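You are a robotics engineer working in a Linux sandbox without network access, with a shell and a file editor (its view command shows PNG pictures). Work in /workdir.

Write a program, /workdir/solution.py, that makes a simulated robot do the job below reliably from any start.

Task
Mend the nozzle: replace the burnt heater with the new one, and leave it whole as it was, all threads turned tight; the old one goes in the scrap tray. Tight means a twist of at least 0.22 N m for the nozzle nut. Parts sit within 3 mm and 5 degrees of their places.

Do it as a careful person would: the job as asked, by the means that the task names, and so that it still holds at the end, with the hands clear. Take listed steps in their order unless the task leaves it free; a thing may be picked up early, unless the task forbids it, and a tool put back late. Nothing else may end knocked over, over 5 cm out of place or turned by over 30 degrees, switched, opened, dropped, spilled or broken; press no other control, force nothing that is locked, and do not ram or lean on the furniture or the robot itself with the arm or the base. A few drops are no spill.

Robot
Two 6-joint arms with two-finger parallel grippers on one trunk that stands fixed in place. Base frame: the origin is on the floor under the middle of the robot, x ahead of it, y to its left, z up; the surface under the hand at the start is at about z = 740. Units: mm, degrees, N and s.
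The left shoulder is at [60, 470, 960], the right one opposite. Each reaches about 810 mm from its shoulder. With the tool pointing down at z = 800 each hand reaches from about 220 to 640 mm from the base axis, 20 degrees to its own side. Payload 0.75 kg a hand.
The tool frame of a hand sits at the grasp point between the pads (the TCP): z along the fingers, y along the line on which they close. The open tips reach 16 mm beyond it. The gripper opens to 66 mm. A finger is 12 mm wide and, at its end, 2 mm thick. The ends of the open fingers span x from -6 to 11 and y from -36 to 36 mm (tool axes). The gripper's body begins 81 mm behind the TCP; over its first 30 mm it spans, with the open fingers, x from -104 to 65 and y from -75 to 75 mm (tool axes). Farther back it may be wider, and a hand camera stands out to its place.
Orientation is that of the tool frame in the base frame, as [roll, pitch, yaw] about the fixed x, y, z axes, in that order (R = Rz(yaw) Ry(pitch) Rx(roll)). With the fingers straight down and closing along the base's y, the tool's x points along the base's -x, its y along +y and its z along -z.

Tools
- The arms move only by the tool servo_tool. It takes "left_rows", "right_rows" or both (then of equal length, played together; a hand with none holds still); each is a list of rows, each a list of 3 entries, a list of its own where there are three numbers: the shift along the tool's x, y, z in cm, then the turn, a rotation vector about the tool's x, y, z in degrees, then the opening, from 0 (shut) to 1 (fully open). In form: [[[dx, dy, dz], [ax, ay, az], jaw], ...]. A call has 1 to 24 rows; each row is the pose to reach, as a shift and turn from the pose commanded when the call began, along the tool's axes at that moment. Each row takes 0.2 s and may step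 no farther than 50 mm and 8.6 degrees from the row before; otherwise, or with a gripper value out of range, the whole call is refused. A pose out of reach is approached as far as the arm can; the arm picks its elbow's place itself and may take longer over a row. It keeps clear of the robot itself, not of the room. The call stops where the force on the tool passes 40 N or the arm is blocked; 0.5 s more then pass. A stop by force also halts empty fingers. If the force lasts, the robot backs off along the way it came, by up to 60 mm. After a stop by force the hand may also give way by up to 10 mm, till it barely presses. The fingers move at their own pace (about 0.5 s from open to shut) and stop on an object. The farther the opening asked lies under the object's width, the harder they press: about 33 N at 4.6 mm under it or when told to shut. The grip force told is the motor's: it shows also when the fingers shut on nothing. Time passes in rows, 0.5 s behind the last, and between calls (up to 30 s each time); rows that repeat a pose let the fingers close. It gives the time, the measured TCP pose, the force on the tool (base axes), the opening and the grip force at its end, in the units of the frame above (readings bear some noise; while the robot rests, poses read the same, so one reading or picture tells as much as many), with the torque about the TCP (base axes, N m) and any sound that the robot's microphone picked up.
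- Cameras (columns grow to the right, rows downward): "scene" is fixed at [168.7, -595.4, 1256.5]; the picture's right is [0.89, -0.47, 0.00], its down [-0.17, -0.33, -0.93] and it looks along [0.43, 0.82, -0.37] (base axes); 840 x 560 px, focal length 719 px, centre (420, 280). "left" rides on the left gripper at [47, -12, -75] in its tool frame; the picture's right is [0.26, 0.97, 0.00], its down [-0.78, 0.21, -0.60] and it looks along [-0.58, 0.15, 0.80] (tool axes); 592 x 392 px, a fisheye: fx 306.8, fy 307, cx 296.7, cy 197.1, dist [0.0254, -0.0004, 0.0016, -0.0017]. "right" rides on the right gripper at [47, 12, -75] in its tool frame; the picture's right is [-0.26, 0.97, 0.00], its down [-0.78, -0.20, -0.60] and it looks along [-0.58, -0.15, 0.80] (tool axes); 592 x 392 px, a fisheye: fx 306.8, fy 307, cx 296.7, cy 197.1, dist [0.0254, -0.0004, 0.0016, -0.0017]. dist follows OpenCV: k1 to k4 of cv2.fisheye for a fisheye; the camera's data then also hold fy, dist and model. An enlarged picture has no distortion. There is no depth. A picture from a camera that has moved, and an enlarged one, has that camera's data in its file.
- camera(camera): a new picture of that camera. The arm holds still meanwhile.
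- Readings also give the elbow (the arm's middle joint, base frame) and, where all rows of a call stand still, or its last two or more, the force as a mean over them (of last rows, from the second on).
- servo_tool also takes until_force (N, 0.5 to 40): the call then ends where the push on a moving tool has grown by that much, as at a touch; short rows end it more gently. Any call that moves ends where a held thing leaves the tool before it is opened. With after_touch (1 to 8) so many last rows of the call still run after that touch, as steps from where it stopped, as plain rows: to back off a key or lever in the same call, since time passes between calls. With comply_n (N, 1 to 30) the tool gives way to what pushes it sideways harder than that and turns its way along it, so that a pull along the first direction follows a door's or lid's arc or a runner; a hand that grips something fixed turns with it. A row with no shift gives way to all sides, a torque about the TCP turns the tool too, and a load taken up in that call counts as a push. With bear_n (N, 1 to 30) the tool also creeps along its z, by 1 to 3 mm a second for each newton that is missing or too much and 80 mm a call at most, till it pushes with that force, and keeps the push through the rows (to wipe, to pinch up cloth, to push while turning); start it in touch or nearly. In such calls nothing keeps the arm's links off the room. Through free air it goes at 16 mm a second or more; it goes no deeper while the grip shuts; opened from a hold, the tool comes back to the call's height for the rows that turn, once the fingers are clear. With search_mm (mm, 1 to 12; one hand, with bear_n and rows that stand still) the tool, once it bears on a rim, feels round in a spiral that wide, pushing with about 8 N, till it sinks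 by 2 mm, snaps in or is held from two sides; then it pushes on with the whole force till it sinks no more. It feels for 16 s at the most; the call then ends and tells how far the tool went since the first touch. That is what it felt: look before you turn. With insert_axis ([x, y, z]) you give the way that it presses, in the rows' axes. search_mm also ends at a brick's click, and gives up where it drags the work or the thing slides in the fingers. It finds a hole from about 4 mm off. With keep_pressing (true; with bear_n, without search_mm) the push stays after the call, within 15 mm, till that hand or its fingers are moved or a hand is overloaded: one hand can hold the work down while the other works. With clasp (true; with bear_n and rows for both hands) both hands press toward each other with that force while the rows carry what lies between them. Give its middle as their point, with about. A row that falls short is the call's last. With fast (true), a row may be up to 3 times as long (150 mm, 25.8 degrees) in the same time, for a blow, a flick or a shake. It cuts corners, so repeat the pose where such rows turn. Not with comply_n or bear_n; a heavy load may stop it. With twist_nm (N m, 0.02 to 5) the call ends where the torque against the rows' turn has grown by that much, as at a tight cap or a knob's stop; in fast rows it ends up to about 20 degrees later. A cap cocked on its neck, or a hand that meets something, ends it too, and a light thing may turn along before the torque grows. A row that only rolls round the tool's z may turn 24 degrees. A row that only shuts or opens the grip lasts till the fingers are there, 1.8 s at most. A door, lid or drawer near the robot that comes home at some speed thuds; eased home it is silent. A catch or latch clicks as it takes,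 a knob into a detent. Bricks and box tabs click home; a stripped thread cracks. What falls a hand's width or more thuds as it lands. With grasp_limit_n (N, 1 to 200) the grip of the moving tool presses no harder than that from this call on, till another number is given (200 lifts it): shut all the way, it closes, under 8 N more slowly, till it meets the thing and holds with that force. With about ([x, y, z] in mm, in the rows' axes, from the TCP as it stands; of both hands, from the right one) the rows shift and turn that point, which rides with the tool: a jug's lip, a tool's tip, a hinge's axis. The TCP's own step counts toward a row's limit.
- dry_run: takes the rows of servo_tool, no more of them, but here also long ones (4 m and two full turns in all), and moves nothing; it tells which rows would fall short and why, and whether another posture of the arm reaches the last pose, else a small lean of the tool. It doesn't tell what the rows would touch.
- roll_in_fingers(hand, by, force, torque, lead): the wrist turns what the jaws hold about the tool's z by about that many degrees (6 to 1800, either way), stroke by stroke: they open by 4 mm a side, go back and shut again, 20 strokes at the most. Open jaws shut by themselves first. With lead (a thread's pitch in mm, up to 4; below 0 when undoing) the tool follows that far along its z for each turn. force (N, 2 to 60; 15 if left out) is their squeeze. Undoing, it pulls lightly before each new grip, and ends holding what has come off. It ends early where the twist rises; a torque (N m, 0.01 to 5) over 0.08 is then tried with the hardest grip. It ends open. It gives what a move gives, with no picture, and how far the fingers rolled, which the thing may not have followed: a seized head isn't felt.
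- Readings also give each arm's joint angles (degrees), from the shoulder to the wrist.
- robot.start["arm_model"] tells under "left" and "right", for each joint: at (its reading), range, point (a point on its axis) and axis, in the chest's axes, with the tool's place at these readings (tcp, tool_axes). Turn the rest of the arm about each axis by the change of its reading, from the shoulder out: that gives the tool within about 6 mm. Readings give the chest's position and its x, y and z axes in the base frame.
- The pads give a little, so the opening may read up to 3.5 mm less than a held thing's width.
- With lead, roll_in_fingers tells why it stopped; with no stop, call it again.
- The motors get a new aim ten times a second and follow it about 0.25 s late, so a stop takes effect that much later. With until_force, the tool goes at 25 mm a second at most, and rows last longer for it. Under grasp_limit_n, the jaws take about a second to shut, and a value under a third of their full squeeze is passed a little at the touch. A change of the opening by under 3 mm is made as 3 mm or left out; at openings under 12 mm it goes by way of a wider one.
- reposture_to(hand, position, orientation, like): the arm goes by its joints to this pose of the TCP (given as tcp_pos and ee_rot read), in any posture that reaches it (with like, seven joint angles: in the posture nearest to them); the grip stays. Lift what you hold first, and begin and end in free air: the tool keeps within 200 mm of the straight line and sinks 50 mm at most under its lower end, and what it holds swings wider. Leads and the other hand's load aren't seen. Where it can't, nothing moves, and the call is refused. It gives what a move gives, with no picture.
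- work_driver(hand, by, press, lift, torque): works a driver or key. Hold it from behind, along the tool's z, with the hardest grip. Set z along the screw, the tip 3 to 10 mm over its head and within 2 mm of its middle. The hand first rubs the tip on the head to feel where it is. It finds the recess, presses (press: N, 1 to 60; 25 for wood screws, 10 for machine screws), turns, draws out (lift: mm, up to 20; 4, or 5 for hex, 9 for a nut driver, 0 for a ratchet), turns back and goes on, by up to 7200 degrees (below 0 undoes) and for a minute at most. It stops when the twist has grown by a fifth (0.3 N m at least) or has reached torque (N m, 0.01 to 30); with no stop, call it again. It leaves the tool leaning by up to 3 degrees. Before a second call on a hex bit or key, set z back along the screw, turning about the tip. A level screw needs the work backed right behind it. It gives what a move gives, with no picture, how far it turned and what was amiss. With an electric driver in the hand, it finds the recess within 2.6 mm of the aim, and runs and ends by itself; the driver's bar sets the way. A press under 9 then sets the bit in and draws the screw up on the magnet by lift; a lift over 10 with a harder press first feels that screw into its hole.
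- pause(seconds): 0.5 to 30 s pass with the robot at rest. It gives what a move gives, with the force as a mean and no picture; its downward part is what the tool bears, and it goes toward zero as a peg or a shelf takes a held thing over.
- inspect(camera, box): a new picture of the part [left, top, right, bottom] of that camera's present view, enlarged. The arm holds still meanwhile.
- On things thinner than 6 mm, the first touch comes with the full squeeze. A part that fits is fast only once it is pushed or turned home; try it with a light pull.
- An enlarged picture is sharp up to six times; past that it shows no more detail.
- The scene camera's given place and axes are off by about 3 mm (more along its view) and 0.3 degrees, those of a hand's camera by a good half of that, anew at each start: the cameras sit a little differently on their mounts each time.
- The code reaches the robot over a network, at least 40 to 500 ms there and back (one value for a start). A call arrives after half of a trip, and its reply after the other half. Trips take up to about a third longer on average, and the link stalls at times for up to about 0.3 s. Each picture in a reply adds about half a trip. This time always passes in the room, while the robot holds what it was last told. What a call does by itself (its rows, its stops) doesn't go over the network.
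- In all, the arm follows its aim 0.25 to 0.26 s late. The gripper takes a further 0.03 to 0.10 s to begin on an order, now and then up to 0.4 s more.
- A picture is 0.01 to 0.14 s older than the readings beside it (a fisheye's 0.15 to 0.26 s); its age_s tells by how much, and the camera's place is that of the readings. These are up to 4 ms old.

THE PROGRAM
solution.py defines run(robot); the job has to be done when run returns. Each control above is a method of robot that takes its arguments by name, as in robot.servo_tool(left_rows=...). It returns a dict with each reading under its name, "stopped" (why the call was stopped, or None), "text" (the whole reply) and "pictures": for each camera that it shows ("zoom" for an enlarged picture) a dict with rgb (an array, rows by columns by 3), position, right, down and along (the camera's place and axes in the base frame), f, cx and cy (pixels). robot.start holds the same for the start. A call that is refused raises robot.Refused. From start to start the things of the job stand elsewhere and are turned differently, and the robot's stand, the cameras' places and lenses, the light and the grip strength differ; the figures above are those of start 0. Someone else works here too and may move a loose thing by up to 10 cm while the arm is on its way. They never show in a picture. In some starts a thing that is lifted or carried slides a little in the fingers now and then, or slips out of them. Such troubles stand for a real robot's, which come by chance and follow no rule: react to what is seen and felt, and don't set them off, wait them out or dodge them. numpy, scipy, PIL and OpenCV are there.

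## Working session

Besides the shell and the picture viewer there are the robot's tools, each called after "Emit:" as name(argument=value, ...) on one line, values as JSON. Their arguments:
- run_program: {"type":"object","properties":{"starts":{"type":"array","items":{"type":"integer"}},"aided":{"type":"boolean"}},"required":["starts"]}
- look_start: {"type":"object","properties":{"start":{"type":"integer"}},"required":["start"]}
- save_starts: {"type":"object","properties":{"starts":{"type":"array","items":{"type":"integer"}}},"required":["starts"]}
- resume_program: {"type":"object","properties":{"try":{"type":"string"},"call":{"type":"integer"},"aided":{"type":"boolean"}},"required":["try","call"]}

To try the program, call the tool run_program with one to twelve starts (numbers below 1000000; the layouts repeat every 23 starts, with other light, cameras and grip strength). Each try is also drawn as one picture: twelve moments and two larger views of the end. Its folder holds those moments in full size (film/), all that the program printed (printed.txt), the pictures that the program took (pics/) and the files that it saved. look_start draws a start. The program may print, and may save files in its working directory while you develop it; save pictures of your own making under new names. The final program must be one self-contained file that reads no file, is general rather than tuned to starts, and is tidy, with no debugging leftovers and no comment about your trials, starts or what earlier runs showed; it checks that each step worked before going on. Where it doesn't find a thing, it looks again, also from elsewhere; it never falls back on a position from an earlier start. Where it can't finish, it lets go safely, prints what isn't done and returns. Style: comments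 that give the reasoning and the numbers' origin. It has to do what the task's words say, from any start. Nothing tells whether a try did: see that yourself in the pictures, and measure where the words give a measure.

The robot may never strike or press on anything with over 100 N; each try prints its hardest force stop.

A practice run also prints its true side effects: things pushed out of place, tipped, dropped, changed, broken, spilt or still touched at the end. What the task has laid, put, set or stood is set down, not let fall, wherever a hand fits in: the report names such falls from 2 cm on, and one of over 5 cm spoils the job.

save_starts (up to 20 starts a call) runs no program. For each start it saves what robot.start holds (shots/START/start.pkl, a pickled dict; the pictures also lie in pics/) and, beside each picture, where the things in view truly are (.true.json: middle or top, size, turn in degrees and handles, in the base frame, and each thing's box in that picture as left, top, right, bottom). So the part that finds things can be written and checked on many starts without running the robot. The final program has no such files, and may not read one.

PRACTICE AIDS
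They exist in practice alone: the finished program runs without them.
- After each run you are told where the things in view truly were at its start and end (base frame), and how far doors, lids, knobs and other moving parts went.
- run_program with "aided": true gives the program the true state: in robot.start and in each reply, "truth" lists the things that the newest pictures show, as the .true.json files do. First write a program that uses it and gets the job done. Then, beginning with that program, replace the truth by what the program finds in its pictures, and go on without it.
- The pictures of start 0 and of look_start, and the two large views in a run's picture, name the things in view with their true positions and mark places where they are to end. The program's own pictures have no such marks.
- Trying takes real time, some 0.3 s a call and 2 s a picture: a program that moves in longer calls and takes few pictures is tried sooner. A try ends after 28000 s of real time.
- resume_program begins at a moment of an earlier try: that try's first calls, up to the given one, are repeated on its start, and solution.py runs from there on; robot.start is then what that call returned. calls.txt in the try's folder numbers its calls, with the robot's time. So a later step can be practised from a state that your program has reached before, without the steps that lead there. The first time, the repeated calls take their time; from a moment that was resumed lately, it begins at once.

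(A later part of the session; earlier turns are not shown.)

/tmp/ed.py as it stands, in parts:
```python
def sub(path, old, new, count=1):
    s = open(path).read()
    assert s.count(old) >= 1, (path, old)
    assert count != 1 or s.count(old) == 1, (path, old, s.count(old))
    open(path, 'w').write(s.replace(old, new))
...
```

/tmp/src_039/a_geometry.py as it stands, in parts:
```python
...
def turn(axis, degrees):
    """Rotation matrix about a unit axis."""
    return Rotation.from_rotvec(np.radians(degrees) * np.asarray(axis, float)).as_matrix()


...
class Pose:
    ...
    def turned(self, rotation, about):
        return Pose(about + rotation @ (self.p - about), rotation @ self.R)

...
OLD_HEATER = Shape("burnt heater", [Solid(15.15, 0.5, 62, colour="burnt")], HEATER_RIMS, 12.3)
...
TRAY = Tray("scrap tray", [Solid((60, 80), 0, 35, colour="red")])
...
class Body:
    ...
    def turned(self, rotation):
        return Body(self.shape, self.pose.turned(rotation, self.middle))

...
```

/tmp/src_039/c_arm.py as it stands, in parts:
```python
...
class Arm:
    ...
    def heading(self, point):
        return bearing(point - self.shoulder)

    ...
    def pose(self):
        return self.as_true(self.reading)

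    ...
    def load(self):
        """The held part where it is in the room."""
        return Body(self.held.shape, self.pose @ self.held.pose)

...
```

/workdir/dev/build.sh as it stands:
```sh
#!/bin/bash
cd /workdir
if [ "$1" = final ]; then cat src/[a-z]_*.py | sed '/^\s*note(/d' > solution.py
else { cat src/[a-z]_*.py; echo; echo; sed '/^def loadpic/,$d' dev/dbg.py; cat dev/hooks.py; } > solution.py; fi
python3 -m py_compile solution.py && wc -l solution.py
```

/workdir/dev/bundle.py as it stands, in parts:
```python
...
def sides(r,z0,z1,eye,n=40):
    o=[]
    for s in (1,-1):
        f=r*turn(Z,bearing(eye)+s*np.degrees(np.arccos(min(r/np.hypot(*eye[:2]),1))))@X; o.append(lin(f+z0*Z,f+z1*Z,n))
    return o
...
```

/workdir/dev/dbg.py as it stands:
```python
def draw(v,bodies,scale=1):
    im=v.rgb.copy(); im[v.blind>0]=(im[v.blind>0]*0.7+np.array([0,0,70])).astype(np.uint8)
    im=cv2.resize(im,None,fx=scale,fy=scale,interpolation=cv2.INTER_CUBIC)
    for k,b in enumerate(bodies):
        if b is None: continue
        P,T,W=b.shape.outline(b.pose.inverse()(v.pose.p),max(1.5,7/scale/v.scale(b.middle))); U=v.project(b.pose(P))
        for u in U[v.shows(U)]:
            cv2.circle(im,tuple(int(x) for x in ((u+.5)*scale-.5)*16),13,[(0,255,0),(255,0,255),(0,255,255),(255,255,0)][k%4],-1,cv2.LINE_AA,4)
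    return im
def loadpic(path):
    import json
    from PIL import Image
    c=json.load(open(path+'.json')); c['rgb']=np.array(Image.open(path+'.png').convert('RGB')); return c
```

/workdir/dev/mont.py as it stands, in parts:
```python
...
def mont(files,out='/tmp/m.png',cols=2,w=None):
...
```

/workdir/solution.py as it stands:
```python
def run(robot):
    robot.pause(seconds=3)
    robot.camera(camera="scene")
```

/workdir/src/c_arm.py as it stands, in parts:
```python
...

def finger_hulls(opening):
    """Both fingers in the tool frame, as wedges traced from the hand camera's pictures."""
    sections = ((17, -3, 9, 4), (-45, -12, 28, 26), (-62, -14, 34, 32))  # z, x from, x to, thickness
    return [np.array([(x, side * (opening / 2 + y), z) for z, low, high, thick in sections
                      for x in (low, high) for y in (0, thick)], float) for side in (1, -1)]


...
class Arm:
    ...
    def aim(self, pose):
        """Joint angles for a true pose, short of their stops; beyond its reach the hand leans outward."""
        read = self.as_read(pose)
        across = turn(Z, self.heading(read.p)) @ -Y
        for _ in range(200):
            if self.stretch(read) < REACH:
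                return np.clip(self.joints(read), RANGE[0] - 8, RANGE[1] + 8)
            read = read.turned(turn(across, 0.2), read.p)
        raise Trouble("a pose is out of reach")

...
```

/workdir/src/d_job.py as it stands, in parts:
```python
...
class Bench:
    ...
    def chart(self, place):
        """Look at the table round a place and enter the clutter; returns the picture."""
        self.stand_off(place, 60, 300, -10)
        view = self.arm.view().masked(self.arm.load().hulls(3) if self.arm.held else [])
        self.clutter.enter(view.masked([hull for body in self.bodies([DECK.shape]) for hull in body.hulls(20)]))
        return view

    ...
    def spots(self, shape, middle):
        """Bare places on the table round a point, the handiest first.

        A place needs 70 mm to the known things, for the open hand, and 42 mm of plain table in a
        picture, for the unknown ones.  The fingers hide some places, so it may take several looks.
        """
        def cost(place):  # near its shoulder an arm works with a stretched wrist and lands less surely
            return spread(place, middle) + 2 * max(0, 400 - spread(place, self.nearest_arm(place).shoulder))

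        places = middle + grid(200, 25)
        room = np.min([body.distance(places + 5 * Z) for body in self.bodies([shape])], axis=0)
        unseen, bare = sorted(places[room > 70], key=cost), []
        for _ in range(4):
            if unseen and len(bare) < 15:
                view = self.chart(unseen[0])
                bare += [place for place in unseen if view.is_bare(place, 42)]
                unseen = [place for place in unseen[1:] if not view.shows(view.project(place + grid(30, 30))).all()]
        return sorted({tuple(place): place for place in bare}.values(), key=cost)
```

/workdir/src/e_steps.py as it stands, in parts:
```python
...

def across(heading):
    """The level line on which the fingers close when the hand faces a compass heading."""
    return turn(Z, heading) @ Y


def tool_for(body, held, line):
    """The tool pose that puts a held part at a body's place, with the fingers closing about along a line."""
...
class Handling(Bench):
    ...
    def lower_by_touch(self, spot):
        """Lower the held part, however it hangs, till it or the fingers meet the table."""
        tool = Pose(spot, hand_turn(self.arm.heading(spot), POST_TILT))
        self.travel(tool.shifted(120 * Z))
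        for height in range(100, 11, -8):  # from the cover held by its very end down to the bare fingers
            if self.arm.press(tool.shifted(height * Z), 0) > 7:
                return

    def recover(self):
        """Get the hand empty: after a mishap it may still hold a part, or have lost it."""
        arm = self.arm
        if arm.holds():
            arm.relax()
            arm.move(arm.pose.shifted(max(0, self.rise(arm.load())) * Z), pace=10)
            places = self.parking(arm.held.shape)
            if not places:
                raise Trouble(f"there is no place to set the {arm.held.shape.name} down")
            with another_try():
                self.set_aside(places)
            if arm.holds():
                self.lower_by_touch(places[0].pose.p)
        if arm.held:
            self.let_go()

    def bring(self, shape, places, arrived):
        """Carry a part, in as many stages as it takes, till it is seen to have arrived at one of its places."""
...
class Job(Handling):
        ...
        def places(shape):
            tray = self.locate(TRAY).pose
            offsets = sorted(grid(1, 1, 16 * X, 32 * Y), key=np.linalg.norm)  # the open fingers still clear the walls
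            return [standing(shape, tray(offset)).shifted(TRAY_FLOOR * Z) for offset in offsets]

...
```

```bash
cd /workdir && cat > /tmp/e1.py <<'EOF'
exec(open('/tmp/ed.py').read())
sub(E, '''def across(heading):
    """The level line on which the fingers close when the hand faces a compass heading."""
    return turn(Z, heading) @ Y


''', '')
sub(C, '''def finger_hulls(opening):''', '''def across(heading):
    """The level line on which the fingers close when the hand faces a compass heading."""
    return turn(Z, heading) @ Y


def finger_hulls(opening):''')
sub(C, '''        across = turn(Z, self.heading(read.p)) @ -Y
''', '''        hinge = -across(self.heading(read.p))
''')
sub(C, '''read.turned(turn(across, 0.2), read.p)''', '''read.turned(turn(hinge, 0.2), read.p)''')
sub(D, '''        picture, for the unknown ones.  The fingers hide some places, so it may take several looks.
''', '''        picture, for the unknown ones.  The fingers hide some places, so it may take several looks;
        a held part hides the middle of the picture, so those go to the sides.
''')
sub(D, '''        for _ in range(4):
            if unseen and len(bare) < 15:
                view = self.chart(unseen[0])
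''', '''        for aside in np.array([0, 140, -140, 0]) * bool(self.arm.held):
            if unseen and len(bare) < 15:
                view = self.chart(unseen[0] + aside * across(self.arm.heading(unseen[0])))
''')
sub(D, '''        return sorted({tuple(place): place for place in bare}.values(), key=cost)''',
       '''        return sorted({tuple(place): place for place in bare or unseen}.values(), key=cost)''')
sub(E, '''                self.lower_by_touch(places[0].pose.p)
        if arm.held:
''', '''                self.lower_by_touch(places[0].pose.p)
        elif arm.held and arm.held.shape is OLD_HEATER:  # its fall may have knocked the light tray aside
            self.loose.pop(TRAY, None)
        if arm.held:
''')
EOF
python3 /tmp/e1.py && grep -n "across" src/*.py; cat src/b_vision.py; ls runs | tail -30
```

```text
src/b_vision.py:92:                across = np.linalg.norm(gy * np.cos(a) - gx * np.sin(a), axis=2)
src/b_vision.py:94:                edge = np.maximum(across - along - 0.005, 0)  # the offset takes out the grain
src/b_vision.py:174:    def profiles(self, pixels, across, reach):
src/b_vision.py:175:        """Edge strength on a line across each outline point, from -reach to reach pixels."""
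src/b_vision.py:176:        along = np.c_[-across[:, 1], across[:, 0]]
src/b_vision.py:177:        strips = (pixels[:, None, None] + np.arange(-reach - 1, reach + 2)[:, None, None] * across[:, None, None]
src/b_vision.py:251:def slopes(view, points, across, pivot):
src/b_vision.py:252:    """Pixels by which points move across their edges for a shift (mm) and a turn (radians) about the pivot."""
src/b_vision.py:254:    shift = np.stack([((view.project(points + 0.01 * e) - pixels) * across).sum(1) / 0.01 for e in (X, Y, Z)], 1)
src/b_vision.py:292:        points, across, weights, shares = visible_outline(view, body)
src/b_vision.py:296:        profile = view.profiles(pixels, across, reach)
src/b_vision.py:303:            gaps = where - ((view.project(world) - pixels) * across).sum(1)[:, None]
src/b_vision.py:306:            slope, weight = slopes(view, world, across, body.middle), match * weights / blur ** 2
src/b_vision.py:331:    points, across, weights, _ = visible_outline(view, body)
src/b_vision.py:333:    slope = slopes(view, body.pose(points), across, body.middle) / max(0.45 * view.scale(body.middle), 1.5)
src/c_arm.py:23:def across(heading):
src/c_arm.py:131:        hinge = -across(self.heading(read.p))
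src/d_job.py:123:        """Go up, across by the joints and down, as high as the things on the way ask for.
src/d_job.py:138:            across = [first + share * (last - first) for share in eased(count)]
src/d_job.py:139:            if all(self.clearance(arm.as_true(arm.pose_at(joints))) > 22 for joints in across):
src/d_job.py:140:                return arm.follow(arm.line(start, up, 30) + across + arm.line(over, goal, 30))
src/d_job.py:411:                view = self.chart(unseen[0] + aside * across(self.arm.heading(unseen[0])))
src/e_steps.py:41:    across the axis can turn a lying one round.  These grips use the fingers' ends, to clear the table.
src/e_steps.py:55:    return across(bearing(body.pose.axis)) * -np.sign(body.pose.axis[1])
src/e_steps.py:100:            lines = [turn(axis, a) @ across(bearing(axis) + half) for a in slopes_of_line for half in (0, 180)]
src/e_steps.py:103:            lines = [across(arm.heading(body.middle) + a) for a in turns[:5 if self.is_on_post(body) else None]]
src/e_steps.py:401:        return tool_for(self.on_post(NUT, height).shifted(self.nut_shift), grip, across(self.arm.heading(self.base.p)))


# ---------------------------------------------------------------- pictures

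# A change in brightness of 4 % a pixel counts half.  Stronger edges gain little, so glare can't outvote faint rims.
CLEAR_EDGE = 0.04


class Camera:
    """Place and lens of the camera that took a picture."""

    def __init__(self, picture):
        u, _, vt = np.linalg.svd(np.array([picture[k] for k in ("right", "down", "along")], float).T)
        self.pose = Pose(picture["position"], u @ vt)
        self.size = np.array(np.shape(picture["rgb"])[1::-1])
        self.focal = np.array([picture["f"], picture.get("fy", picture["f"])], float)
        self.centre = np.array([picture["cx"], picture["cy"]], float) - 0.5
        self.fisheye = picture.get("dist") if picture.get("model") == "fisheye" else None

    def moved(self, motion):
        other = copy.copy(self)
        other.pose = motion @ self.pose
        return other

    def project(self, points):
        local = (np.asarray(points, float) - self.pose.p) @ self.pose.R
        flat, depth = local[..., :2], local[..., 2:]
        if self.fisheye is None:
            return self.centre + self.focal * flat / np.maximum(depth, 1.0)
        off = np.maximum(np.linalg.norm(flat, axis=-1, keepdims=True), 1e-9)
        theta = np.minimum(np.arctan2(off, depth), 1.5)
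        bent = theta * (1 + sum(k * theta ** (2 * i + 2) for i, k in enumerate(self.fisheye)))
        return self.centre + self.focal * flat * bent / off

    def directions(self, points, tangents):
        """Unit vectors in the picture along edges that run through these points."""
        along = self.project(points + 0.1 * tangents) - self.project(points)
        return along / (np.linalg.norm(along, axis=-1, keepdims=True) + 1e-12)

    def scale(self, point):
        """Pixels for one millimetre at this point."""
        return self.focal[0] / np.linalg.norm(point - self.pose.p)

    def box(self, points, margin):
        """The part of the frame that holds these points and `margin` mm around them."""
        pixels, margin = self.project(points), margin * self.scale(points.mean(0))
        low = np.clip(pixels.min(0) - margin, 0, self.size - 40)
        high = np.clip(pixels.max(0) + margin, low + 40, self.size)
        return [int(v) for v in (*low, *high)]


class View(Camera):
    """A picture with its camera."""

    def __init__(self, picture):
        super().__init__(picture)
        self.rgb = np.ascontiguousarray(np.asarray(picture["rgb"])[..., :3])
        # Logarithms make an edge equally strong in bright and dim light.
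        self.log = cv2.GaussianBlur(np.log(self.rgb.astype(np.float32) + 20), (0, 0), 0.8)
        self.blind = np.zeros(self.rgb.shape[:2], np.uint8)
        self.cache = {}

    def masked(self, hulls):
        """The same view, blind wherever one of these convex clouds of points stands."""
        other = copy.copy(self)
        other.blind = self.blind.copy()
        for points in hulls:
            points = points[(points - self.pose.p) @ self.pose.axis > 5]
            if len(points) > 2:
                pixels = np.clip(self.project(points), -20000, 20000).astype(np.int32)
                cv2.fillConvexPoly(other.blind, cv2.convexHull(pixels), 1)
        return other

    def pick(self, image, pixels, shrink=1):
        """Values of an image at pixels; the image may be smaller than the picture."""
        at = ((pixels + 0.5) / shrink).astype(int)
        return image[np.clip(at[..., 1], 0, image.shape[0] - 1), np.clip(at[..., 0], 0, image.shape[1] - 1)]

    def frames(self, pixels):
        return ((pixels > 2) & (pixels < self.size - 3)).all(-1)

    def shows(self, pixels):
        return self.frames(pixels) & (self.pick(self.blind, pixels) == 0)

    def edge_maps(self, shrink):
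        """Edge strength (0 to 1) for eight edge directions, in a shrunk copy of the picture."""
        if shrink not in self.cache:
            small = cv2.resize(self.log, None, fx=1 / shrink, fy=1 / shrink, interpolation=cv2.INTER_AREA)
            gx, gy = cv2.Sobel(small, cv2.CV_32F, 1, 0) / 8, cv2.Sobel(small, cv2.CV_32F, 0, 1) / 8
            maps = []
            for a in np.arange(8) * np.pi / 8:
                across = np.linalg.norm(gy * np.cos(a) - gx * np.sin(a), axis=2)
                along = np.linalg.norm(gx * np.cos(a) + gy * np.sin(a), axis=2)
                edge = np.maximum(across - along - 0.005, 0)  # the offset takes out the grain
                maps.append(cv2.GaussianBlur(edge / (edge + CLEAR_EDGE), (0, 0), 0.6))
            self.cache[shrink] = np.array(maps)
        return self.cache[shrink]

    def table_colour(self):
        """The grey-blue in which this picture shows the work top in front of the robot.

        Dark and reddish spots are other things.  A close-up without enough table takes it as in even light.
        """
        pixels = self.project(np.array([450, 0, TABLE]) + grid(240, 2, X, 3 * Y))
        colours = self.pick(self.rgb, pixels[self.shows(pixels)]).astype(float)
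        colours = colours[(colours.min(1) > 55) & (colours[:, 0] < 1.12 * colours[:, 2])]
        return np.median(colours, axis=0) if len(colours) > 50 else np.array([115, 127, 135])

    def colour_map(self, colour):
        """Where the picture has the named colour.  Dividing by the table's colour takes out light and cast."""
        if colour not in self.cache:
            smooth = cv2.GaussianBlur(self.rgb.astype(np.float32), (0, 0), 1.0)
            r, g, b = ((smooth + 4) / (self.table_colour() + 4)).transpose(2, 0, 1)
            light = (r + g + b) / 3
            # The tray shows 3.5 to 5 times as much red as green, and steel that mirrors it about half of that.
            # Round steel is up to 1.35 times as light as the table, the leaflet's paper 1.5 times and more;
            # a flat face can mirror the lamp all over.  Copper shows three times as much red as blue,
            # the burnt heater at least 1.3 times, the black nut and plate equal amounts.
            red, dark = (r > 2.6 * g) & (r > 2.6 * b), (light < 0.6) & (r < 2.6 * g)
            steel = (light > 0.3) & ((r < 1.4 * b) | (r < 2.6 * g) & (g < 1.15 * b))
            tests = {"red": red,
                     "not red": ~red,
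                     "brass": (r > 1.35 * b) & (g > 1.15 * b) & (g > 0.6 * r) & (b < 1.1),
                     "copper": r > 1.8 * b,
                     "dark": dark,
                     "burnt": dark & (r > 1.15 * b),
                     "steel": steel & (light < 1.45),
                     "flat steel": steel,
                     "table": (light > 0.55) & (light < 1.35) & (r < 1.2 * b) & (r > 0.8 * b)}
            self.cache[colour] = tests[colour].astype(np.float32)
        return self.cache[colour]

    def on_edge(self, pixels, strength=0.35):
        return self.pick(self.edge_maps(2).max(0), pixels, 2) > strength

    def cluttered(self, pixels, strength=0.35):
        """Which pixels show an edge of this strength, or another colour than the table's."""
        return self.on_edge(pixels, strength) | (self.pick(self.colour_map("table"), pixels) == 0)

    def is_bare(self, spot, radius):
        offsets = grid(radius, 3)
        pixels = self.project(spot + offsets[np.linalg.norm(offsets, axis=1) < radius])
        return self.shows(pixels).all() and not self.cluttered(pixels).any()

    def table_round(self, body):
        """The share of a body's surroundings that has the colour of the table or the tray."""
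        ring = self.masked(body.hulls(20)).blind > self.masked(body.hulls(6)).blind
        return (self.colour_map("table") + self.colour_map("red"))[ring].sum() / max(ring.sum(), 1)

    def edges_on(self, body):
        """The share of a body's visible surface, but for its outline, that lies on edges."""
        rows, columns = np.nonzero(self.masked(body.hulls(-3)).blind > self.blind)
        return self.on_edge(np.c_[columns, rows]).sum() / max(len(rows), 1)

    def patches(self, shape):
        """Up to ten places on the table that stand out from their surroundings by a shape's size and colour.

        In the deck's shadow everything is dark, so there edges alone count.
        """
        step = 4
        places = MIDDLE + shape.height / 2 * Z + grid(700, step)
        pixels, side = self.project(places), round(np.sqrt(len(places)))
        coloured = self.cluttered(pixels) * self.pick(self.colour_map(shape.solids[0].colour), pixels)
        hits = (self.shows(pixels) * np.where(is_by_deck(places), self.on_edge(pixels), coloured)).reshape(side, side)
        middle, round_about = (cv2.GaussianBlur(hits, (0, 0), k * shape.radius / step) for k in (1, 4))
        reachable = (places[:, 0] > DECK_FRONT - 10) & (places[:, 0] < 760)  # the arms get no farther
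        sharp = np.linalg.norm(places - self.pose.p, axis=1) < 2.2 * self.focal[0]  # a pixel spans under 2.2 mm
        score, found = (middle - round_about).ravel() * reachable * sharp, []
        while len(found) < 10 and score.max() > 0.12:
            found.append(places[score.argmax()])
            score[np.linalg.norm(places - found[-1], axis=1) < 3.5 * shape.radius] = 0
        return found

    def profiles(self, pixels, across, reach):
        """Edge strength on a line across each outline point, from -reach to reach pixels."""
        along = np.c_[-across[:, 1], across[:, 0]]
        strips = (pixels[:, None, None] + np.arange(-reach - 1, reach + 2)[:, None, None] * across[:, None, None]
                  + np.array([-2, 0, 2])[:, None] * along[:, None, None])
        flat = strips.reshape(len(pixels), -1, 2).astype(np.float32)
        values = cv2.remap(self.log, flat[..., 0], flat[..., 1], cv2.INTER_LINEAR,
                           borderMode=cv2.BORDER_REPLICATE).reshape(strips.shape[:3] + (3,)).mean(2)
        return np.linalg.norm(values[:, 2:] - values[:, :-2], axis=2) / 2


def rate_colour(view, body, offsets):
    """For each offset of a body, how far its surface has the right colours (1: fully)."""
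    rating = np.ones(len(offsets))
    for colour, patch in body.shape.swatches(body.pose.inverse()(view.pose.p)):
        pixels = view.project(body.pose(patch) + offsets[:, None])
        seen = view.shows(pixels)
        hits = (view.pick(view.colour_map(colour), pixels) * seen).sum(1)
        # Glare and shade spoil some points, so six in ten earn full marks.
        rating *= 0.25 + 0.75 * np.minimum((hits + 0.5) / (0.6 * seen.sum(1) + 0.6), 1)
    return rating


def rate_edges(view, body, offsets, spacing):
    """For each offset of a body, how far edges lie within about `spacing` mm of its outline."""
    points, tangents, weights = body.shape.outline(body.pose.inverse()(view.pose.p), max(2.5, body.shape.radius / 12))
    points, weights = body.pose(points), np.sqrt(weights)
    along = view.directions(points, tangents @ body.pose.R.T)
    direction = np.round(np.arctan2(along[:, 1], along[:, 0]) / np.pi * 8).astype(int) % 8
    shrink = int(np.clip(round(0.55 * spacing * view.scale(body.middle)), 1, 12))
    pixels = view.project(points + offsets[:, None])
    seen, strength = view.shows(pixels) * weights, np.zeros(pixels.shape[:2])
    for k, edges in enumerate(view.edge_maps(shrink)):
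        strength[:, direction == k] = view.pick(edges, pixels[:, direction == k], shrink)
    # A body of which less than half shows can't earn full marks.
    return (strength * seen).sum(1) / np.maximum(seen.sum(1), 0.5 * weights.sum())


def grid(reach, spacing, first=X, second=Y):
    """Offsets on a square grid in the plane of two directions."""
    steps = spacing * np.arange(-np.ceil(reach / spacing), np.ceil(reach / spacing) + 1)
    return (steps[:, None, None] * first + steps[:, None] * second).reshape(-1, 3)


def shortlist(view, bodies, offsets, spacing, keep):
    """Try each body at all offsets; the best placings of the best few, and as many runners-up.

    At this coarse scale a shadow's edge or a streak of light can outdo the true outline.
    """
    winners, runners_up = [], []
    for body in bodies:
        colour = rate_colour(view, body, offsets)
        if colour.max() > 0.3:
            likely = colour >= min(0.6, colour.max())
            rating = colour[likely] * rate_edges(view, body, offsets[likely], spacing)
            best = np.argsort(-rating)[:150]
            places = offsets[likely][best]
            beaten = np.tril(np.linalg.norm(places[:, None] - places, axis=2) < 1.5 * spacing, -1).any(1)
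            peaks = [(rating[best[k]], body.shifted(places[k])) for k in np.flatnonzero(~beaten)[:4]]
            winners += peaks[:1]
            runners_up += peaks[1:]
    return [body for found in (winners, runners_up) for _, body in sorted(found, key=lambda peak: -peak[0])[:keep]]


def sweep(view, bodies, reach, spacing, keep=4):
    """Slide bodies up to `reach` mm over the table; the best placings.

    The area is cut into tiles so small that one outline serves for a whole tile.
    """
    middle = bodies[0].middle
    tile = min(max(0.12 * np.linalg.norm(middle - view.pose.p), 8 * spacing), 2 * reach)
    tiles = [step for step in grid(reach - tile / 2, tile)
             if view.frames(view.project(middle + step + grid(tile / 2, tile / 4))).any()]
    return shortlist(view, [body.shifted(step) for step in tiles for body in bodies],
                     grid(tile / 2, spacing), spacing, keep)


def slopes(view, points, across, pivot):
    """Pixels by which points move across their edges for a shift (mm) and a turn (radians) about the pivot."""
    pixels = view.project(points)
    shift = np.stack([((view.project(points + 0.01 * e) - pixels) * across).sum(1) / 0.01 for e in (X, Y, Z)], 1)
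    return np.c_[shift, np.cross(points - pivot, shift)]


def nudged(body, step):
    return body.turned(Rotation.from_rotvec(step[3:]).as_matrix()).shifted(step[:3])


def holding(body, stiffness):
    """What holds a pose in a fit.  No edge tells a round part's spin, so that is locked."""
    spin = np.r_[0, 0, 0, body.pose.axis] * body.shape.round
    return np.diag(stiffness) + 1e8 * np.outer(spin, spin)


def visible_outline(view, body):
    """The outline that shows: its points, their unit normals in the picture, weights, and shares of the whole.

    Rims that are seen edge on crowd together in the picture; their shares are less by as much.
    """
    pose, scale = body.pose, view.scale(body.middle)
    points, tangents, weights = body.shape.outline(pose.inverse()(view.pose.p), max(0.8, 3 / scale))
    pixels = view.project(pose(points))
    seen = view.shows(pixels) & (weights > 0)
    shares = weights / KDTree(pixels).query_ball_point(pixels, max(1.5 * scale, 4), return_length=True)
    along = view.directions(pose(points[seen]), tangents[seen] @ pose.R.T)
    return points[seen], np.c_[along[:, 1], -along[:, 0]], weights[seen], shares[seen] / shares.sum()


def refine(view, start, slack, stiffness, needed):
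    """Fit a body that is within `slack` mm of its place to the picture's edges.

    stiffness holds the pose where the edges don't settle it.  Returns the fitted body and its
    support: the share of its outline that lies on edges, less for wrong colours, and less if not
    the needed share of it is in view, since a bit of outline would fit any edge.
    """
    body, scale = start, view.scale(start.middle)
    # The search narrows to 0.22 mm, less than the gap between a chamfer's two edges.
    for blur in np.geomspace(max(slack * scale, 2.0), max(0.22 * scale, 1.0), 5 if slack > 1 else 3):
        points, across, weights, shares = visible_outline(view, body)
        if len(points) < 15:
            return start, 0.0
        pixels, reach = view.project(body.pose(points)), int(3 * blur) + 2
        profile = view.profiles(pixels, across, reach)
        a, b, c = profile[:, :-2], profile[:, 1:-1], profile[:, 2:]
        peak = (b > a) & (b >= c) & (b > 0.012)
        where = np.arange(1 - reach, reach) + np.where(peak, (a - c) / np.minimum(a - 2 * b + c, -1e-9) / 2, 0)
        strength = np.where(peak, b / (b + CLEAR_EDGE), 0)
        for _ in range(6):  # Gauss-Newton steps, each point drawn to its likeliest edge
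            world = body.pose(points)
            gaps = where - ((view.project(world) - pixels) * across).sum(1)[:, None]
            pull = strength * np.exp(-0.5 * (gaps / blur) ** 2)
            gap, match = gaps[np.arange(len(gaps)), pull.argmax(1)], pull.max(1)
            slope, weight = slopes(view, world, across, body.middle), match * weights / blur ** 2
            drift = np.r_[body.middle - start.middle, np.radians(rotvec(body.pose.R @ start.pose.R.T))]
            normal = slope.T @ (slope * weight[:, None]) + holding(body, stiffness)
            body = nudged(body, np.linalg.solve(normal, slope.T @ (weight * gap) - stiffness * drift))
    support = np.average(match, weights=shares) * min(1.0, shares.sum() / needed) ** 2
    return body, support * rate_colour(view, body, np.zeros((1, 3)))[0]


def rate_ends(view, body):
    """Support for what tells a part's ends apart: the opening, unless it is seen edge on, and the cover's groove.

    The nut's groove tells nothing, since its knurl ends in a like line near the other end.
    """
    def rate(rims):
        solids = [Solid(shape.radius, solid.low, solid.high, 0.0) for solid in shape.solids]
        return refine(view, Body(Shape("rims", solids, rims), body.pose), 0.6, np.repeat([30, 1e5], 3), 0.01)[1]

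    shape, sight = body.shape, view.pose.p - body.middle
    facing = np.interp(abs(sight @ body.pose.axis) / np.linalg.norm(sight), [0.15, 0.5], [0, 1])
    groove = rate([rim for rim in shape.rims if rim[0] >= shape.radius]) if shape is COVER else 0
    return groove + facing * rate([rim for rim in shape.rims if rim[0] < shape.radius])


def hops(view, body, stiffness):
    """Poses some way off in the least certain directions, each with the millimetres by which its outline has moved."""
    points, across, weights, _ = visible_outline(view, body)
    lever = np.repeat([1, body.shape.height / 2], 3)  # makes turns comparable with shifts
    slope = slopes(view, body.pose(points), across, body.middle) / max(0.45 * view.scale(body.middle), 1.5)
    normal = slope.T @ (slope * weights[:, None]) / weights.sum() + holding(body, stiffness)
    values, vectors = np.linalg.eigh(normal / np.outer(lever, lever))
    steps = (vectors / np.sqrt(values)).T[:6 - body.shape.round] / lever
    return [(nudged(body, size * step), 0.45 * abs(size)) for step in steps for size in (0.6, -0.6, 2, -2, 5, -5)]


def best_fit(view, guesses, slack, leeway, needed=0.3):
    """Refine several guesses; the winner and its support.

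    leeway is (mm, degrees) that the pose may be off, each one number or three for the room's axes.
    Windings, grooves and chamfers give edges side by side, so the winner hops to get off a wrong one.
    """
    stiffness = 1 / np.r_[np.broadcast_to(leeway[0], 3), np.radians(np.broadcast_to(leeway[1], 3))] ** 2
    best, support, starts = None, 0.0, [(guess, slack) for guess in guesses]
    for _ in range(5):
        body, rating = max((refine(view, *start, stiffness, needed) for start in starts),
                           key=lambda fit: fit[1], default=(None, 0.0))
        if rating < support + 0.01:
            break
        best, support = body, rating
        if support < 0.2:  # nothing like it
            break
        starts = [(hop, max(0.6, 0.66 * moved)) for hop, moved in hops(view, best, stiffness)]
    return best, support
033_start279
033_start280
033_start281
033_start282
033_start283
034_start274
035_start274
036_start280
037_start280
038_start230
038_start231
038_start232
038_start233
038_start234
038_start235
038_start236
038_start237
039_start161
039_start163
039_start164
039_start166
039_start169
039_start171
039_start174
039_start176
039_start177
039_start185
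039_start186
039_start191
040_start186
```

```bash
cd /workdir && sed -i -E 's/\bacross\(/crosswise(/g' src/*.py && grep -n "crosswise" src/*.py && dev/build.sh final && python3 dev/lint.py; grep -n "NOTE\|STOPPED" runs/039_start174/log.txt | cut -c1-220 | tail -32; ls runs/040_start186 | head; cat runs/040_start186/printed.txt | head -20
```

```text
src/c_arm.py:23:def crosswise(heading):
src/c_arm.py:131:        hinge = -crosswise(self.heading(read.p))
src/d_job.py:411:                view = self.chart(unseen[0] + aside * crosswise(self.arm.heading(unseen[0])))
src/e_steps.py:55:    return crosswise(bearing(body.pose.axis)) * -np.sign(body.pose.axis[1])
src/e_steps.py:100:            lines = [turn(axis, a) @ crosswise(bearing(axis) + half) for a in slopes_of_line for half in (0, 180)]
src/e_steps.py:103:            lines = [crosswise(arm.heading(body.middle) + a) for a in turns[:5 if self.is_on_post(body) else None]]
src/e_steps.py:401:        return tool_for(self.on_post(NUT, height).shifted(self.nut_shift), grip, crosswise(self.arm.heading(self.base.p)))
1940 solution.py
unused def run
line 1767 122
118:[292s #129] NOTE INJECT drop cover tube [-1.74  1.54 74.71]
119:[296s #131] NOTE TROUBLE injected
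143:[342s #155] NOTE bring burnt heater left tilt 15.00 from [491.24  96.58 823.  ] [0. 0. 1.] to [361.24   3.97 771.  ] [0. 0. 1.]
159:[391s #171] NOTE bring burnt heater right tilt 15.00 from [363.83   0.25 774.33] [-0.01  0.    1.  ] to [ 562.49 -147.39  775.  ] [0. 0. 1.]
174:[434s #187] NOTE INJECT drop burnt heater [  31.23 -207.41   96.57]
175:[437s #189] NOTE TROUBLE injected
190:[467s #207] NOTE bring new heater left tilt 45.00 from [639.67  79.93 770.62] [ 0. -0.  1.] to [427.86 244.79 771.  ] [0. 0. 1.]
201:[499s #221] NOTE INJECT drop new heater [147.22  -8.34  15.55]
202:[502s #223] NOTE TROUBLE injected
212:[519s #234] NOTE TROUBLE there is no place to set the new heater down
222:[530s #244] NOTE TROUBLE there is no place to set the new heater down
232:[542s #254] NOTE TROUBLE there is no place to set the new heater down
242:[553s #264] NOTE TROUBLE there is no place to set the new heater down
252:[564s #274] NOTE TROUBLE there is no place to set the new heater down
262:[576s #284] NOTE TROUBLE there is no place to set the new heater down
272:[587s #294] NOTE TROUBLE there is no place to set the new heater down
282:[599s #304] NOTE TROUBLE there is no place to set the new heater down
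292:[610s #314] NOTE TROUBLE there is no place to set the new heater down
302:[622s #324] NOTE TROUBLE there is no place to set the new heater down
312:[633s #334] NOTE TROUBLE there is no place to set the new heater down
322:[644s #344] NOTE TROUBLE there is no place to set the new heater down
332:[656s #354] NOTE TROUBLE there is no place to set the new heater down
342:[667s #364] NOTE TROUBLE there is no place to set the new heater down
352:[678s #374] NOTE TROUBLE there is no place to set the new heater down
362:[690s #384] NOTE TROUBLE there is no place to set the new heater down
372:[702s #394] NOTE TROUBLE there is no place to set the new heater down
382:[713s #404] NOTE TROUBLE there is no place to set the new heater down
392:[725s #414] NOTE TROUBLE there is no place to set the new heater down
402:[736s #424] NOTE TROUBLE there is no place to set the new heater down
412:[748s #434] NOTE TROUBLE there is no place to set the new heater down
422:[759s #444] NOTE TROUBLE there is no place to set the new heater down
432:[771s #454] NOTE TROUBLE there is no place to set the new heater down
calls.txt
film
film.png
pics
printed.txt
solution.py
```

```bash
cd /workdir && sed -n 188,222p runs/039_start174/log.txt | cut -c1-200; sed -n 220,236p runs/039_start174/calls.txt | cut -c1-160; ls runs/039_start174/pics | sed -n 95,135p | tr '\n' ' '; cat runs/040_start186/solution.py; cat dev/mont.py
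```

```text
[467s #206]   follow stand_off<chart 12 at [ 327.03  -47.3  1039.3 ] miss [ 0.11 -1.37  0.7 ] way [-1  1 -1 -1  1  0] lag [-0.24 -0.19 -1.2  -0.08  0.52 -0.04]
[467s #207] chart 10 cells 277
[467s #207] NOTE bring new heater left tilt 45.00 from [639.67  79.93 770.62] [ 0. -0.  1.] to [427.86 244.79 771.  ] [0. 0. 1.]
[471s #208]   follow rest<use 16 at [ 200.62 -204.43 1081.5 ] miss [-0.41 -0.47 -1.5 ] way [ 1 -1  1  1 -1  1] lag [ 0.07 -1.89  0.6   0.05 -0.7   0.05]
[480s #211]   follow take<take 33 at [617.27 128.64 833.22] miss [-0.13 -1.44 -0.48] way [ 1  1  1 -1 -1  1] lag [ 0.07 -0.3  -0.02 -0.48 -0.09  0.11]
[480s #212] fit f062 sight<examine new heater 0.65 [643.3   87.48 744.46] axis [ 1.12 -0.87] share 1.00
[483s #213]   follow take<take 2 at [629.07 121.04 821.02] miss [ 0.54 -1.66  1.  ] way [-1  1 -1  1  1 -1] lag [-0.16 -0.37 -0.86 -0.44  0.31  0.14]
[483s #214] fit f063 sight<examine new heater 0.69 [643.4   86.54 745.2 ] axis [ 1.   -0.76] share 1.00
[489s #215]   follow settle<take 11 at [643.25  87.23 784.02] miss [ 1.39 -0.56  1.17] way [-1  1 -1  1  1 -1] lag [-0.14 -0.24 -1.3   0.11  0.32 -0.36]
[491s #216]   follow settle<take 5 at [644.64  84.93 788.52] miss [-0.59  0.41 -2.55] way [-1  1 -1 -1 -1  1] lag [-0.04 -0.16 -0.97  0.21  0.   -0.29]
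[492s #217]   follow settle<take 4 at [645.95  87.13 787.82] miss [-0.73 -1.99 -3.18] way [ 1  1 -1 -1 -1  1] lag [ 0.02 -0.16 -0.73 -0.37 -0.18  0.18]
[494s #218]   follow settle<take 4 at [644.85  86.03 783.62] miss [-0.6  -0.86  0.26] way [-1  1 -1 -1 -1  1] lag [-0.14 -0.45 -0.94  0.36  0.27 -0.72]
[498s #220]   follow lift<take 5 at [641.84  86.83 793.92] miss [ 3.08  0.59 13.4 ] way [ 0 -1  1  1  1 -1] lag [-0.15 -3.99  0.3  -0.24 -0.34 -0.23]
[499s #221] NOTE INJECT drop new heater [147.22  -8.34  15.55]
[502s #223] NOTE TROUBLE injected
[505s #225]   follow recover<bring 8 at [640.14  87.33 831.42] miss [ 1.83 -0.95 11.1 ] way [ 0 -1 -1  1  1 -1] lag [ 0.   -3.82 -0.17 -0.59 -0.29  0.42]
[513s #227]   follow stand_off<chart 30 at [ 376.67  276.64 1039.42] miss [ 0.28 -0.43  0.58] way [-1 -1  1  1  1 -1] lag [-0.25 -2.26 -0.14  0.25  0.35 -0.31]
[513s #228] chart 11 cells 1754
[515s #229]   follow travel<stand_off 4 at [ 350.59  299.84 1038.42] miss [0.29 0.41 1.58] way [ 1 -1  1  1 -1  0] lag [ 0.24 -2.02 -0.31 -0.    0.18 -0.07]
[515s #230] chart 12 cells 1968
[517s #231]   follow travel<stand_off 3 at [ 373.72  298.65 1038.02] miss [1.35 0.54 1.98] way [ 1  1 -1  0  1  0] lag [ 0.31 -0.05 -1.32 -0.1   0.46 -0.05]
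[517s #232] chart 13 cells 2020
[519s #233]   follow travel<stand_off 4 at [ 400.9   274.74 1040.62] miss [-0.02 -0.14 -0.62] way [-1  1 -1 -1  1  0] lag [-0.12 -0.34 -0.49 -0.02 -0.12  0.25]
[519s #234] chart 14 cells 2309
[519s #234] NOTE TROUBLE there is no place to set the new heater down
[522s #236]   follow recover<bring 8 at [ 402.8   274.24 1084.02] miss [-1.5 -0.4  1.7] way [ 0  1 -1 -1  1 -1] lag [-0.   -0.55 -0.7  -0.07  0.41 -0.33]
[524s #237]   follow stand_off<chart 6 at [ 377.08  277.34 1040.72] miss [ 0.31 -1.23 -0.72] way [-1 -1  1  1 -1  1] lag [-0.29 -2.25  0.09  0.09 -0.26  0.05]
[524s #238] chart 15 cells 2283
[526s #239]   follow travel<stand_off 4 at [ 351.59  301.24 1038.82] miss [ 0.13 -1.3   1.18] way [ 1 -1  1  0 -1  1] lag [-0.06 -2.14 -0.11  0.01 -0.04 -0.23]
[526s #240] chart 16 cells 2272
[528s #241]   follow travel<stand_off 3 at [ 374.52  299.15 1038.82] miss [ 0.89 -0.28  1.18] way [ 1  1 -1  0  1 -1] lag [ 0.17  0.06 -1.27 -0.07  0.59 -0.27]
[528s #242] chart 17 cells 2250
[530s #243]   follow travel<stand_off 4 at [ 400.5   275.04 1038.32] miss [ 0.47 -0.2   1.68] way [-1  1 -1 -1  1 -1] lag [-0.13 -0.24 -1.07 -0.04  0.35 -0.06]
[530s #244] chart 18 cells 2251
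[530s #244] NOTE TROUBLE there is no place to set the new heater down
220 497.9 s servo_tool
221 498.7 s servo_tool
222 500.1 s servo_tool
223 501.7 s servo_tool
224 502.5 s servo_tool
225 505.1 s servo_tool
226 510.5 s servo_tool
227 512.7 s servo_tool
228 512.9 s camera
229 514.8 s servo_tool
230 514.9 s camera
231 516.6 s servo_tool
232 516.7 s camera
233 518.7 s servo_tool
234 518.7 s camera
235 519.7 s servo_tool
236 522.3 s servo_tool
166_left.json 166_left.png 168_left.json 168_left.png 170_left.json 170_left.png 172_left.json 172_left.png 173_zoom.json 173_zoom.png 175_zoom.json 175_zoom.png 183_zoom.json 183_zoom.png 185_left.json 185_left.png 188_left.json 188_left.png 190_zoom.json 190_zoom.png 196_zoom.json 196_zoom.png 198_zoom.json 198_zoom.png 206_zoom.json 206_zoom.png 211_zoom.json 211_zoom.png 212_zoom.json 212_zoom.png 215_zoom.json 215_zoom.png 217_zoom.json 217_zoom.png 222_zoom.json 222_zoom.png 232_right.json 232_right.png 233_zoom.json 233_zoom.png 234_zoom.json def run(robot):
    robot.pause(seconds=3)
    robot.camera(camera="scene")
import sys
from PIL import Image
def mont(files,out='/tmp/m.png',cols=2,w=None):
    ims=[Image.open(f).convert('RGB') if isinstance(f,str) else Image.fromarray(f) for f in files]
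    if w: ims=[i.resize((w,int(i.height*w/i.width)),Image.LANCZOS) for i in ims]
    cw=max(i.width for i in ims); 
    rows=[ims[k:k+cols] for k in range(0,len(ims),cols)]
    hs=[max(i.height for i in r) for r in rows]
    W=Image.new('RGB',(cw*min(cols,len(ims)),sum(hs))); y=0
    for r,h in zip(rows,hs):
        for k,i in enumerate(r): W.paste(i,(k*cw,y))
        y+=h
    W.save(out)
if __name__=='__main__':
    cols=int(sys.argv[1]); w=int(sys.argv[2]) or None
    mont(sys.argv[3:],cols=cols,w=w)
```

```bash
cd /workdir && ls dev/ && cat dev/e16.py | head -60; sed -n 1,30p runs/039_start174/log.txt | cut -c1-220; grep -n "corrected" runs/039_start174/log.txt | tail -8 | cut -c1-200; python3 - <<'EOF'
import pickle,cv2,numpy as np
ims=[]
for k in (11,12,13,14):
    d=pickle.load(open(f'/workdir/runs/039_start174/c{k:03d}.pkl','rb'))
    rgb=cv2.imdecode(d['rgb'],1); bl=cv2.imdecode(d['blind'],0)
    rgb[bl>0]=(rgb[bl>0]*0.6).astype(np.uint8)
    ims.append(rgb)
import sys; sys.path.insert(0,'/workdir/dev')
from mont import mont
mont(ims,cols=2)
EOF
```

```text
build.sh
bundle.py
cmap.py
dbg.py
e1.py
e10.py
e11.py
e12.py
e13.py
e14.py
e15.py
e16.py
e17.py
e18.py
e19.py
e2.py
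e20.py
e3.py
e4.py
e5.py
e6.py
e7.py
e8.py
e9.py
hooks.py
kin.py
l.sh
lagfit.py
lib0.py
lib1.py
lint.py
mont.py
off.py
refit.py
res.py
s.sh
slides.py
vis0.py


# each part is dropped once just over the tip
_C = dict(rng=None, done=set())
_take = Handling.take
def take(self, body, grip, line):
    if _C['rng'] is None: _C['rng'] = np.random.default_rng(int(np.asarray(self.robot.start['pictures']['scene']['rgb']).astype(np.int64).sum()))
    rng = _C['rng']; _take(self, body, grip, line)
    if self.is_on_post(body) and body.shape not in _C['done']:
        _C['done'].add(body.shape); arm = self.arm
        off = rng.uniform(6, 16) * turn(Z, arm.heading(self.base.p) + 180 + rng.uniform(-70, 70)) @ X
        arm.move(arm.pose.shifted(off + rng.uniform(-4, 8) * Z), pace=8)
        note('INJECT drop', body.shape.name, arm.load().pose.p - self.base.p)
        arm.set_jaw(2 * body.shape.radius + 12); arm.set_jaw(0)
        raise Trouble('injected')
Handling.take = take
_steps = Job.steps
Job.steps = lambda self: _steps(self)[:5]
[6s #2]   follow rest<survey 22 at [ 200.4 -206.4 1081.8] miss [ 1.43  0.26 -1.8 ] way [ 1 -1  1  1 -1 -1] lag [ 0.19 -1.15 -0.05  0.04 -0.17 -0.45]
[12s #4]   follow rest<survey 22 at [ 200.5  206.3 1079.9] miss [ 1.12 -0.21  0.1 ] way [-1 -1  1 -1  1  1] lag [-0.2  -1.59  0.02  0.02 -0.09  0.2 ]
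[14s #5]   follow travel<rest 1 at [ 200.7  205.8 1079.7] miss [ 0.58 -0.15  0.3 ] way [-1  0  0  1 -1  0] lag [-0.19 -1.49 -0.12  0.18 -0.09 -0.09]
[14s #6] fit f001 find_nozzle<survey nozzle 0.72 [488.68 101.52 739.94] axis [-0.  0.] share 1.00
[14s #8] fit f002 sight<search scrap tray 0.70 [ 557.53 -137.19  739.84] axis [ 0.15 -0.34] share 0.81
[14s #9] fit f003 sight<examine scrap tray 0.55 [ 559.94 -142.45  737.55] axis [ 0.11 -0.3 ] share 1.00
[14s #10] fit f004 sight<search scrap tray 0.06 [ 123.87 -681.56  740.  ] axis [-0.  0.] share 0.12
[14s #11] fit f005 sight<search scrap tray 0.06 [ 124.02 -498.44  740.  ] axis [ 0. -0.] share 0.12
[14s #12] fit f006 sight<search scrap tray 0.07 [124.55  67.88 740.  ] axis [0. 0.] share 0.15
[14s #14] fit f007 sight<search new heater 0.06 [ 122.77 -627.75  755.13] axis [57.16 -3.96] share 0.25
[14s #15] fit f008 sight<search new heater 0.05 [ 123.02 -423.85  755.14] axis [57.24 -2.43] share 0.26
[14s #16] fit f009 sight<search new heater 0.66 [638.5   82.86 738.22] axis [-0.01 -0.02] share 1.00
[14s #17] fit f010 sight<examine new heater 0.69 [637.1   84.93 739.62] axis [ 0.03 -0.09] share 1.00
[14s #18] fit f011 sight<search new heater 0.04 [123.77   7.18 755.14] axis [55.76 13.17] share 0.41
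[14s #19] fit f012 sight<search new heater 0.05 [ 122.78 -495.12  755.14] axis [57.01 -5.72] share 0.23
[14s #20] fit f013 sight<search new heater 0.04 [123.39  -0.7  755.15] axis [57.21 -3.2 ] share 0.25
[14s #21] fit f014 sight<search new heater 0.03 [123.31  21.94 755.15] axis [57.22 -2.92] share 0.24
[14s #22] fit f015 sight<search new heater 0.04 [123.39 -31.59 755.15] axis [57.03 -5.49] share 0.24
[14s #23] fit f016 sight<search new heater 0.04 [ 123.14 -356.31  755.14] axis [57.21 -3.09] share 0.26
[53s #24]   follow stand_off<view_nozzle 17 at [431.1 150.7 954.7] miss [0.73 0.25 0.3 ] way [ 1  1  1  1 -1  0] lag [ 0.19  0.07 -0.51  0.01  0.41 -0.02]
[53s #25] fit f017 sight<calibrate nozzle 0.75 [491.12  88.23 744.71] axis [0.7  3.27] share 1.00
[53s #26] fit f018 sight<calibrate nozzle 0.73 [491.14  88.25 745.1 ] axis [0.81 3.19] share 1.00
[53s #26]   corrected by [-5.16  2.08 -2.79] [ 2.99  1.39 -3.1 ] error [-5.16  2.08 -2.79] [ 2.99  1.39 -3.1 ]
[53s #26]   corrected by [ 5.15 -2.1   0.  ] [0. 0. 0.] error [ 0.    0.   -2.79] [ 2.99  1.39 -3.1 ]
[67s #27]   follow nut_height<unscrew 15 at [491.2   96.   927.81] miss [-0.35  0.46 -0.81] way [ 1  1  1 -1 -1 -1] lag [ 0.18 -0.02 -0.73 -0.11  0.45 -0.08]
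[67s #28] fit f019 sight<calibrate nozzle 0.75 [492.22  97.51 738.73] axis [-0.36 -0.34] share 1.00
[67s #28]   corrected by [0.04 0.31 1.27] [-0.5   0.05  0.65] error [ 0.04  0.31 -1.51] [ 2.48  1.44 -2.46]
[67s #29] fit f020 find_on_post<nut_height nozzle nut 0.74 [491.11  96.67 859.11] axis [0.18 0.02] share 1.00
[67s #29] NOTE on post nozzle nut 119.11
[80s #30]   follow settle<round_nut 8 at [492.63  96.31 889.29] miss [-1.23 -0.71 -1.17] way [-1  1  1  1 -1  1] lag [-0.14 -0.6   0.31  0.03 -0.25  0.17]
24:[53s #26]   corrected by [ 5.15 -2.1   0.  ] [0. 0. 0.] error [ 0.    0.   -2.79] [ 2.99  1.39 -3.1 ]
27:[67s #28]   corrected by [0.04 0.31 1.27] [-0.5   0.05  0.65] error [ 0.04  0.31 -1.51] [ 2.48  1.44 -2.46]
32:[80s #31]   corrected by [-0.33  0.13  0.13] [ 0.02 -0.01 -0.15] error [-0.3   0.44 -1.39] [ 2.51  1.42 -2.6 ]
73:[194s #86]   corrected by [ 0.51  0.04 -0.08] [-0.13  0.13  0.16] error [ 0.22  0.47 -1.47] [ 2.38  1.55 -2.45]
81:[208s #91]   corrected by [ 0.65 -0.66 -1.26] [ 0.58 -0.02 -0.56] error [ 0.87 -0.19 -2.72] [ 2.96  1.53 -3.  ]
115:[279s #125]   corrected by [-1.28 -0.62 -0.57] [ 0.08 -0.26 -0.13] error [-0.41 -0.8  -3.29] [ 3.05  1.27 -3.13]
146:[356s #157]   corrected by [1.01 0.16 1.21] [-0.02 -0.01 -0.03] error [ 0.6  -0.65 -2.08] [ 3.03  1.26 -3.16]
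164:[404s #177]   corrected by [-3.06 -4.18  3.5 ] [ 2.73 -0.32 -2.32] error [-3.06 -4.18  3.5 ] [ 2.73 -0.32 -2.32]
```

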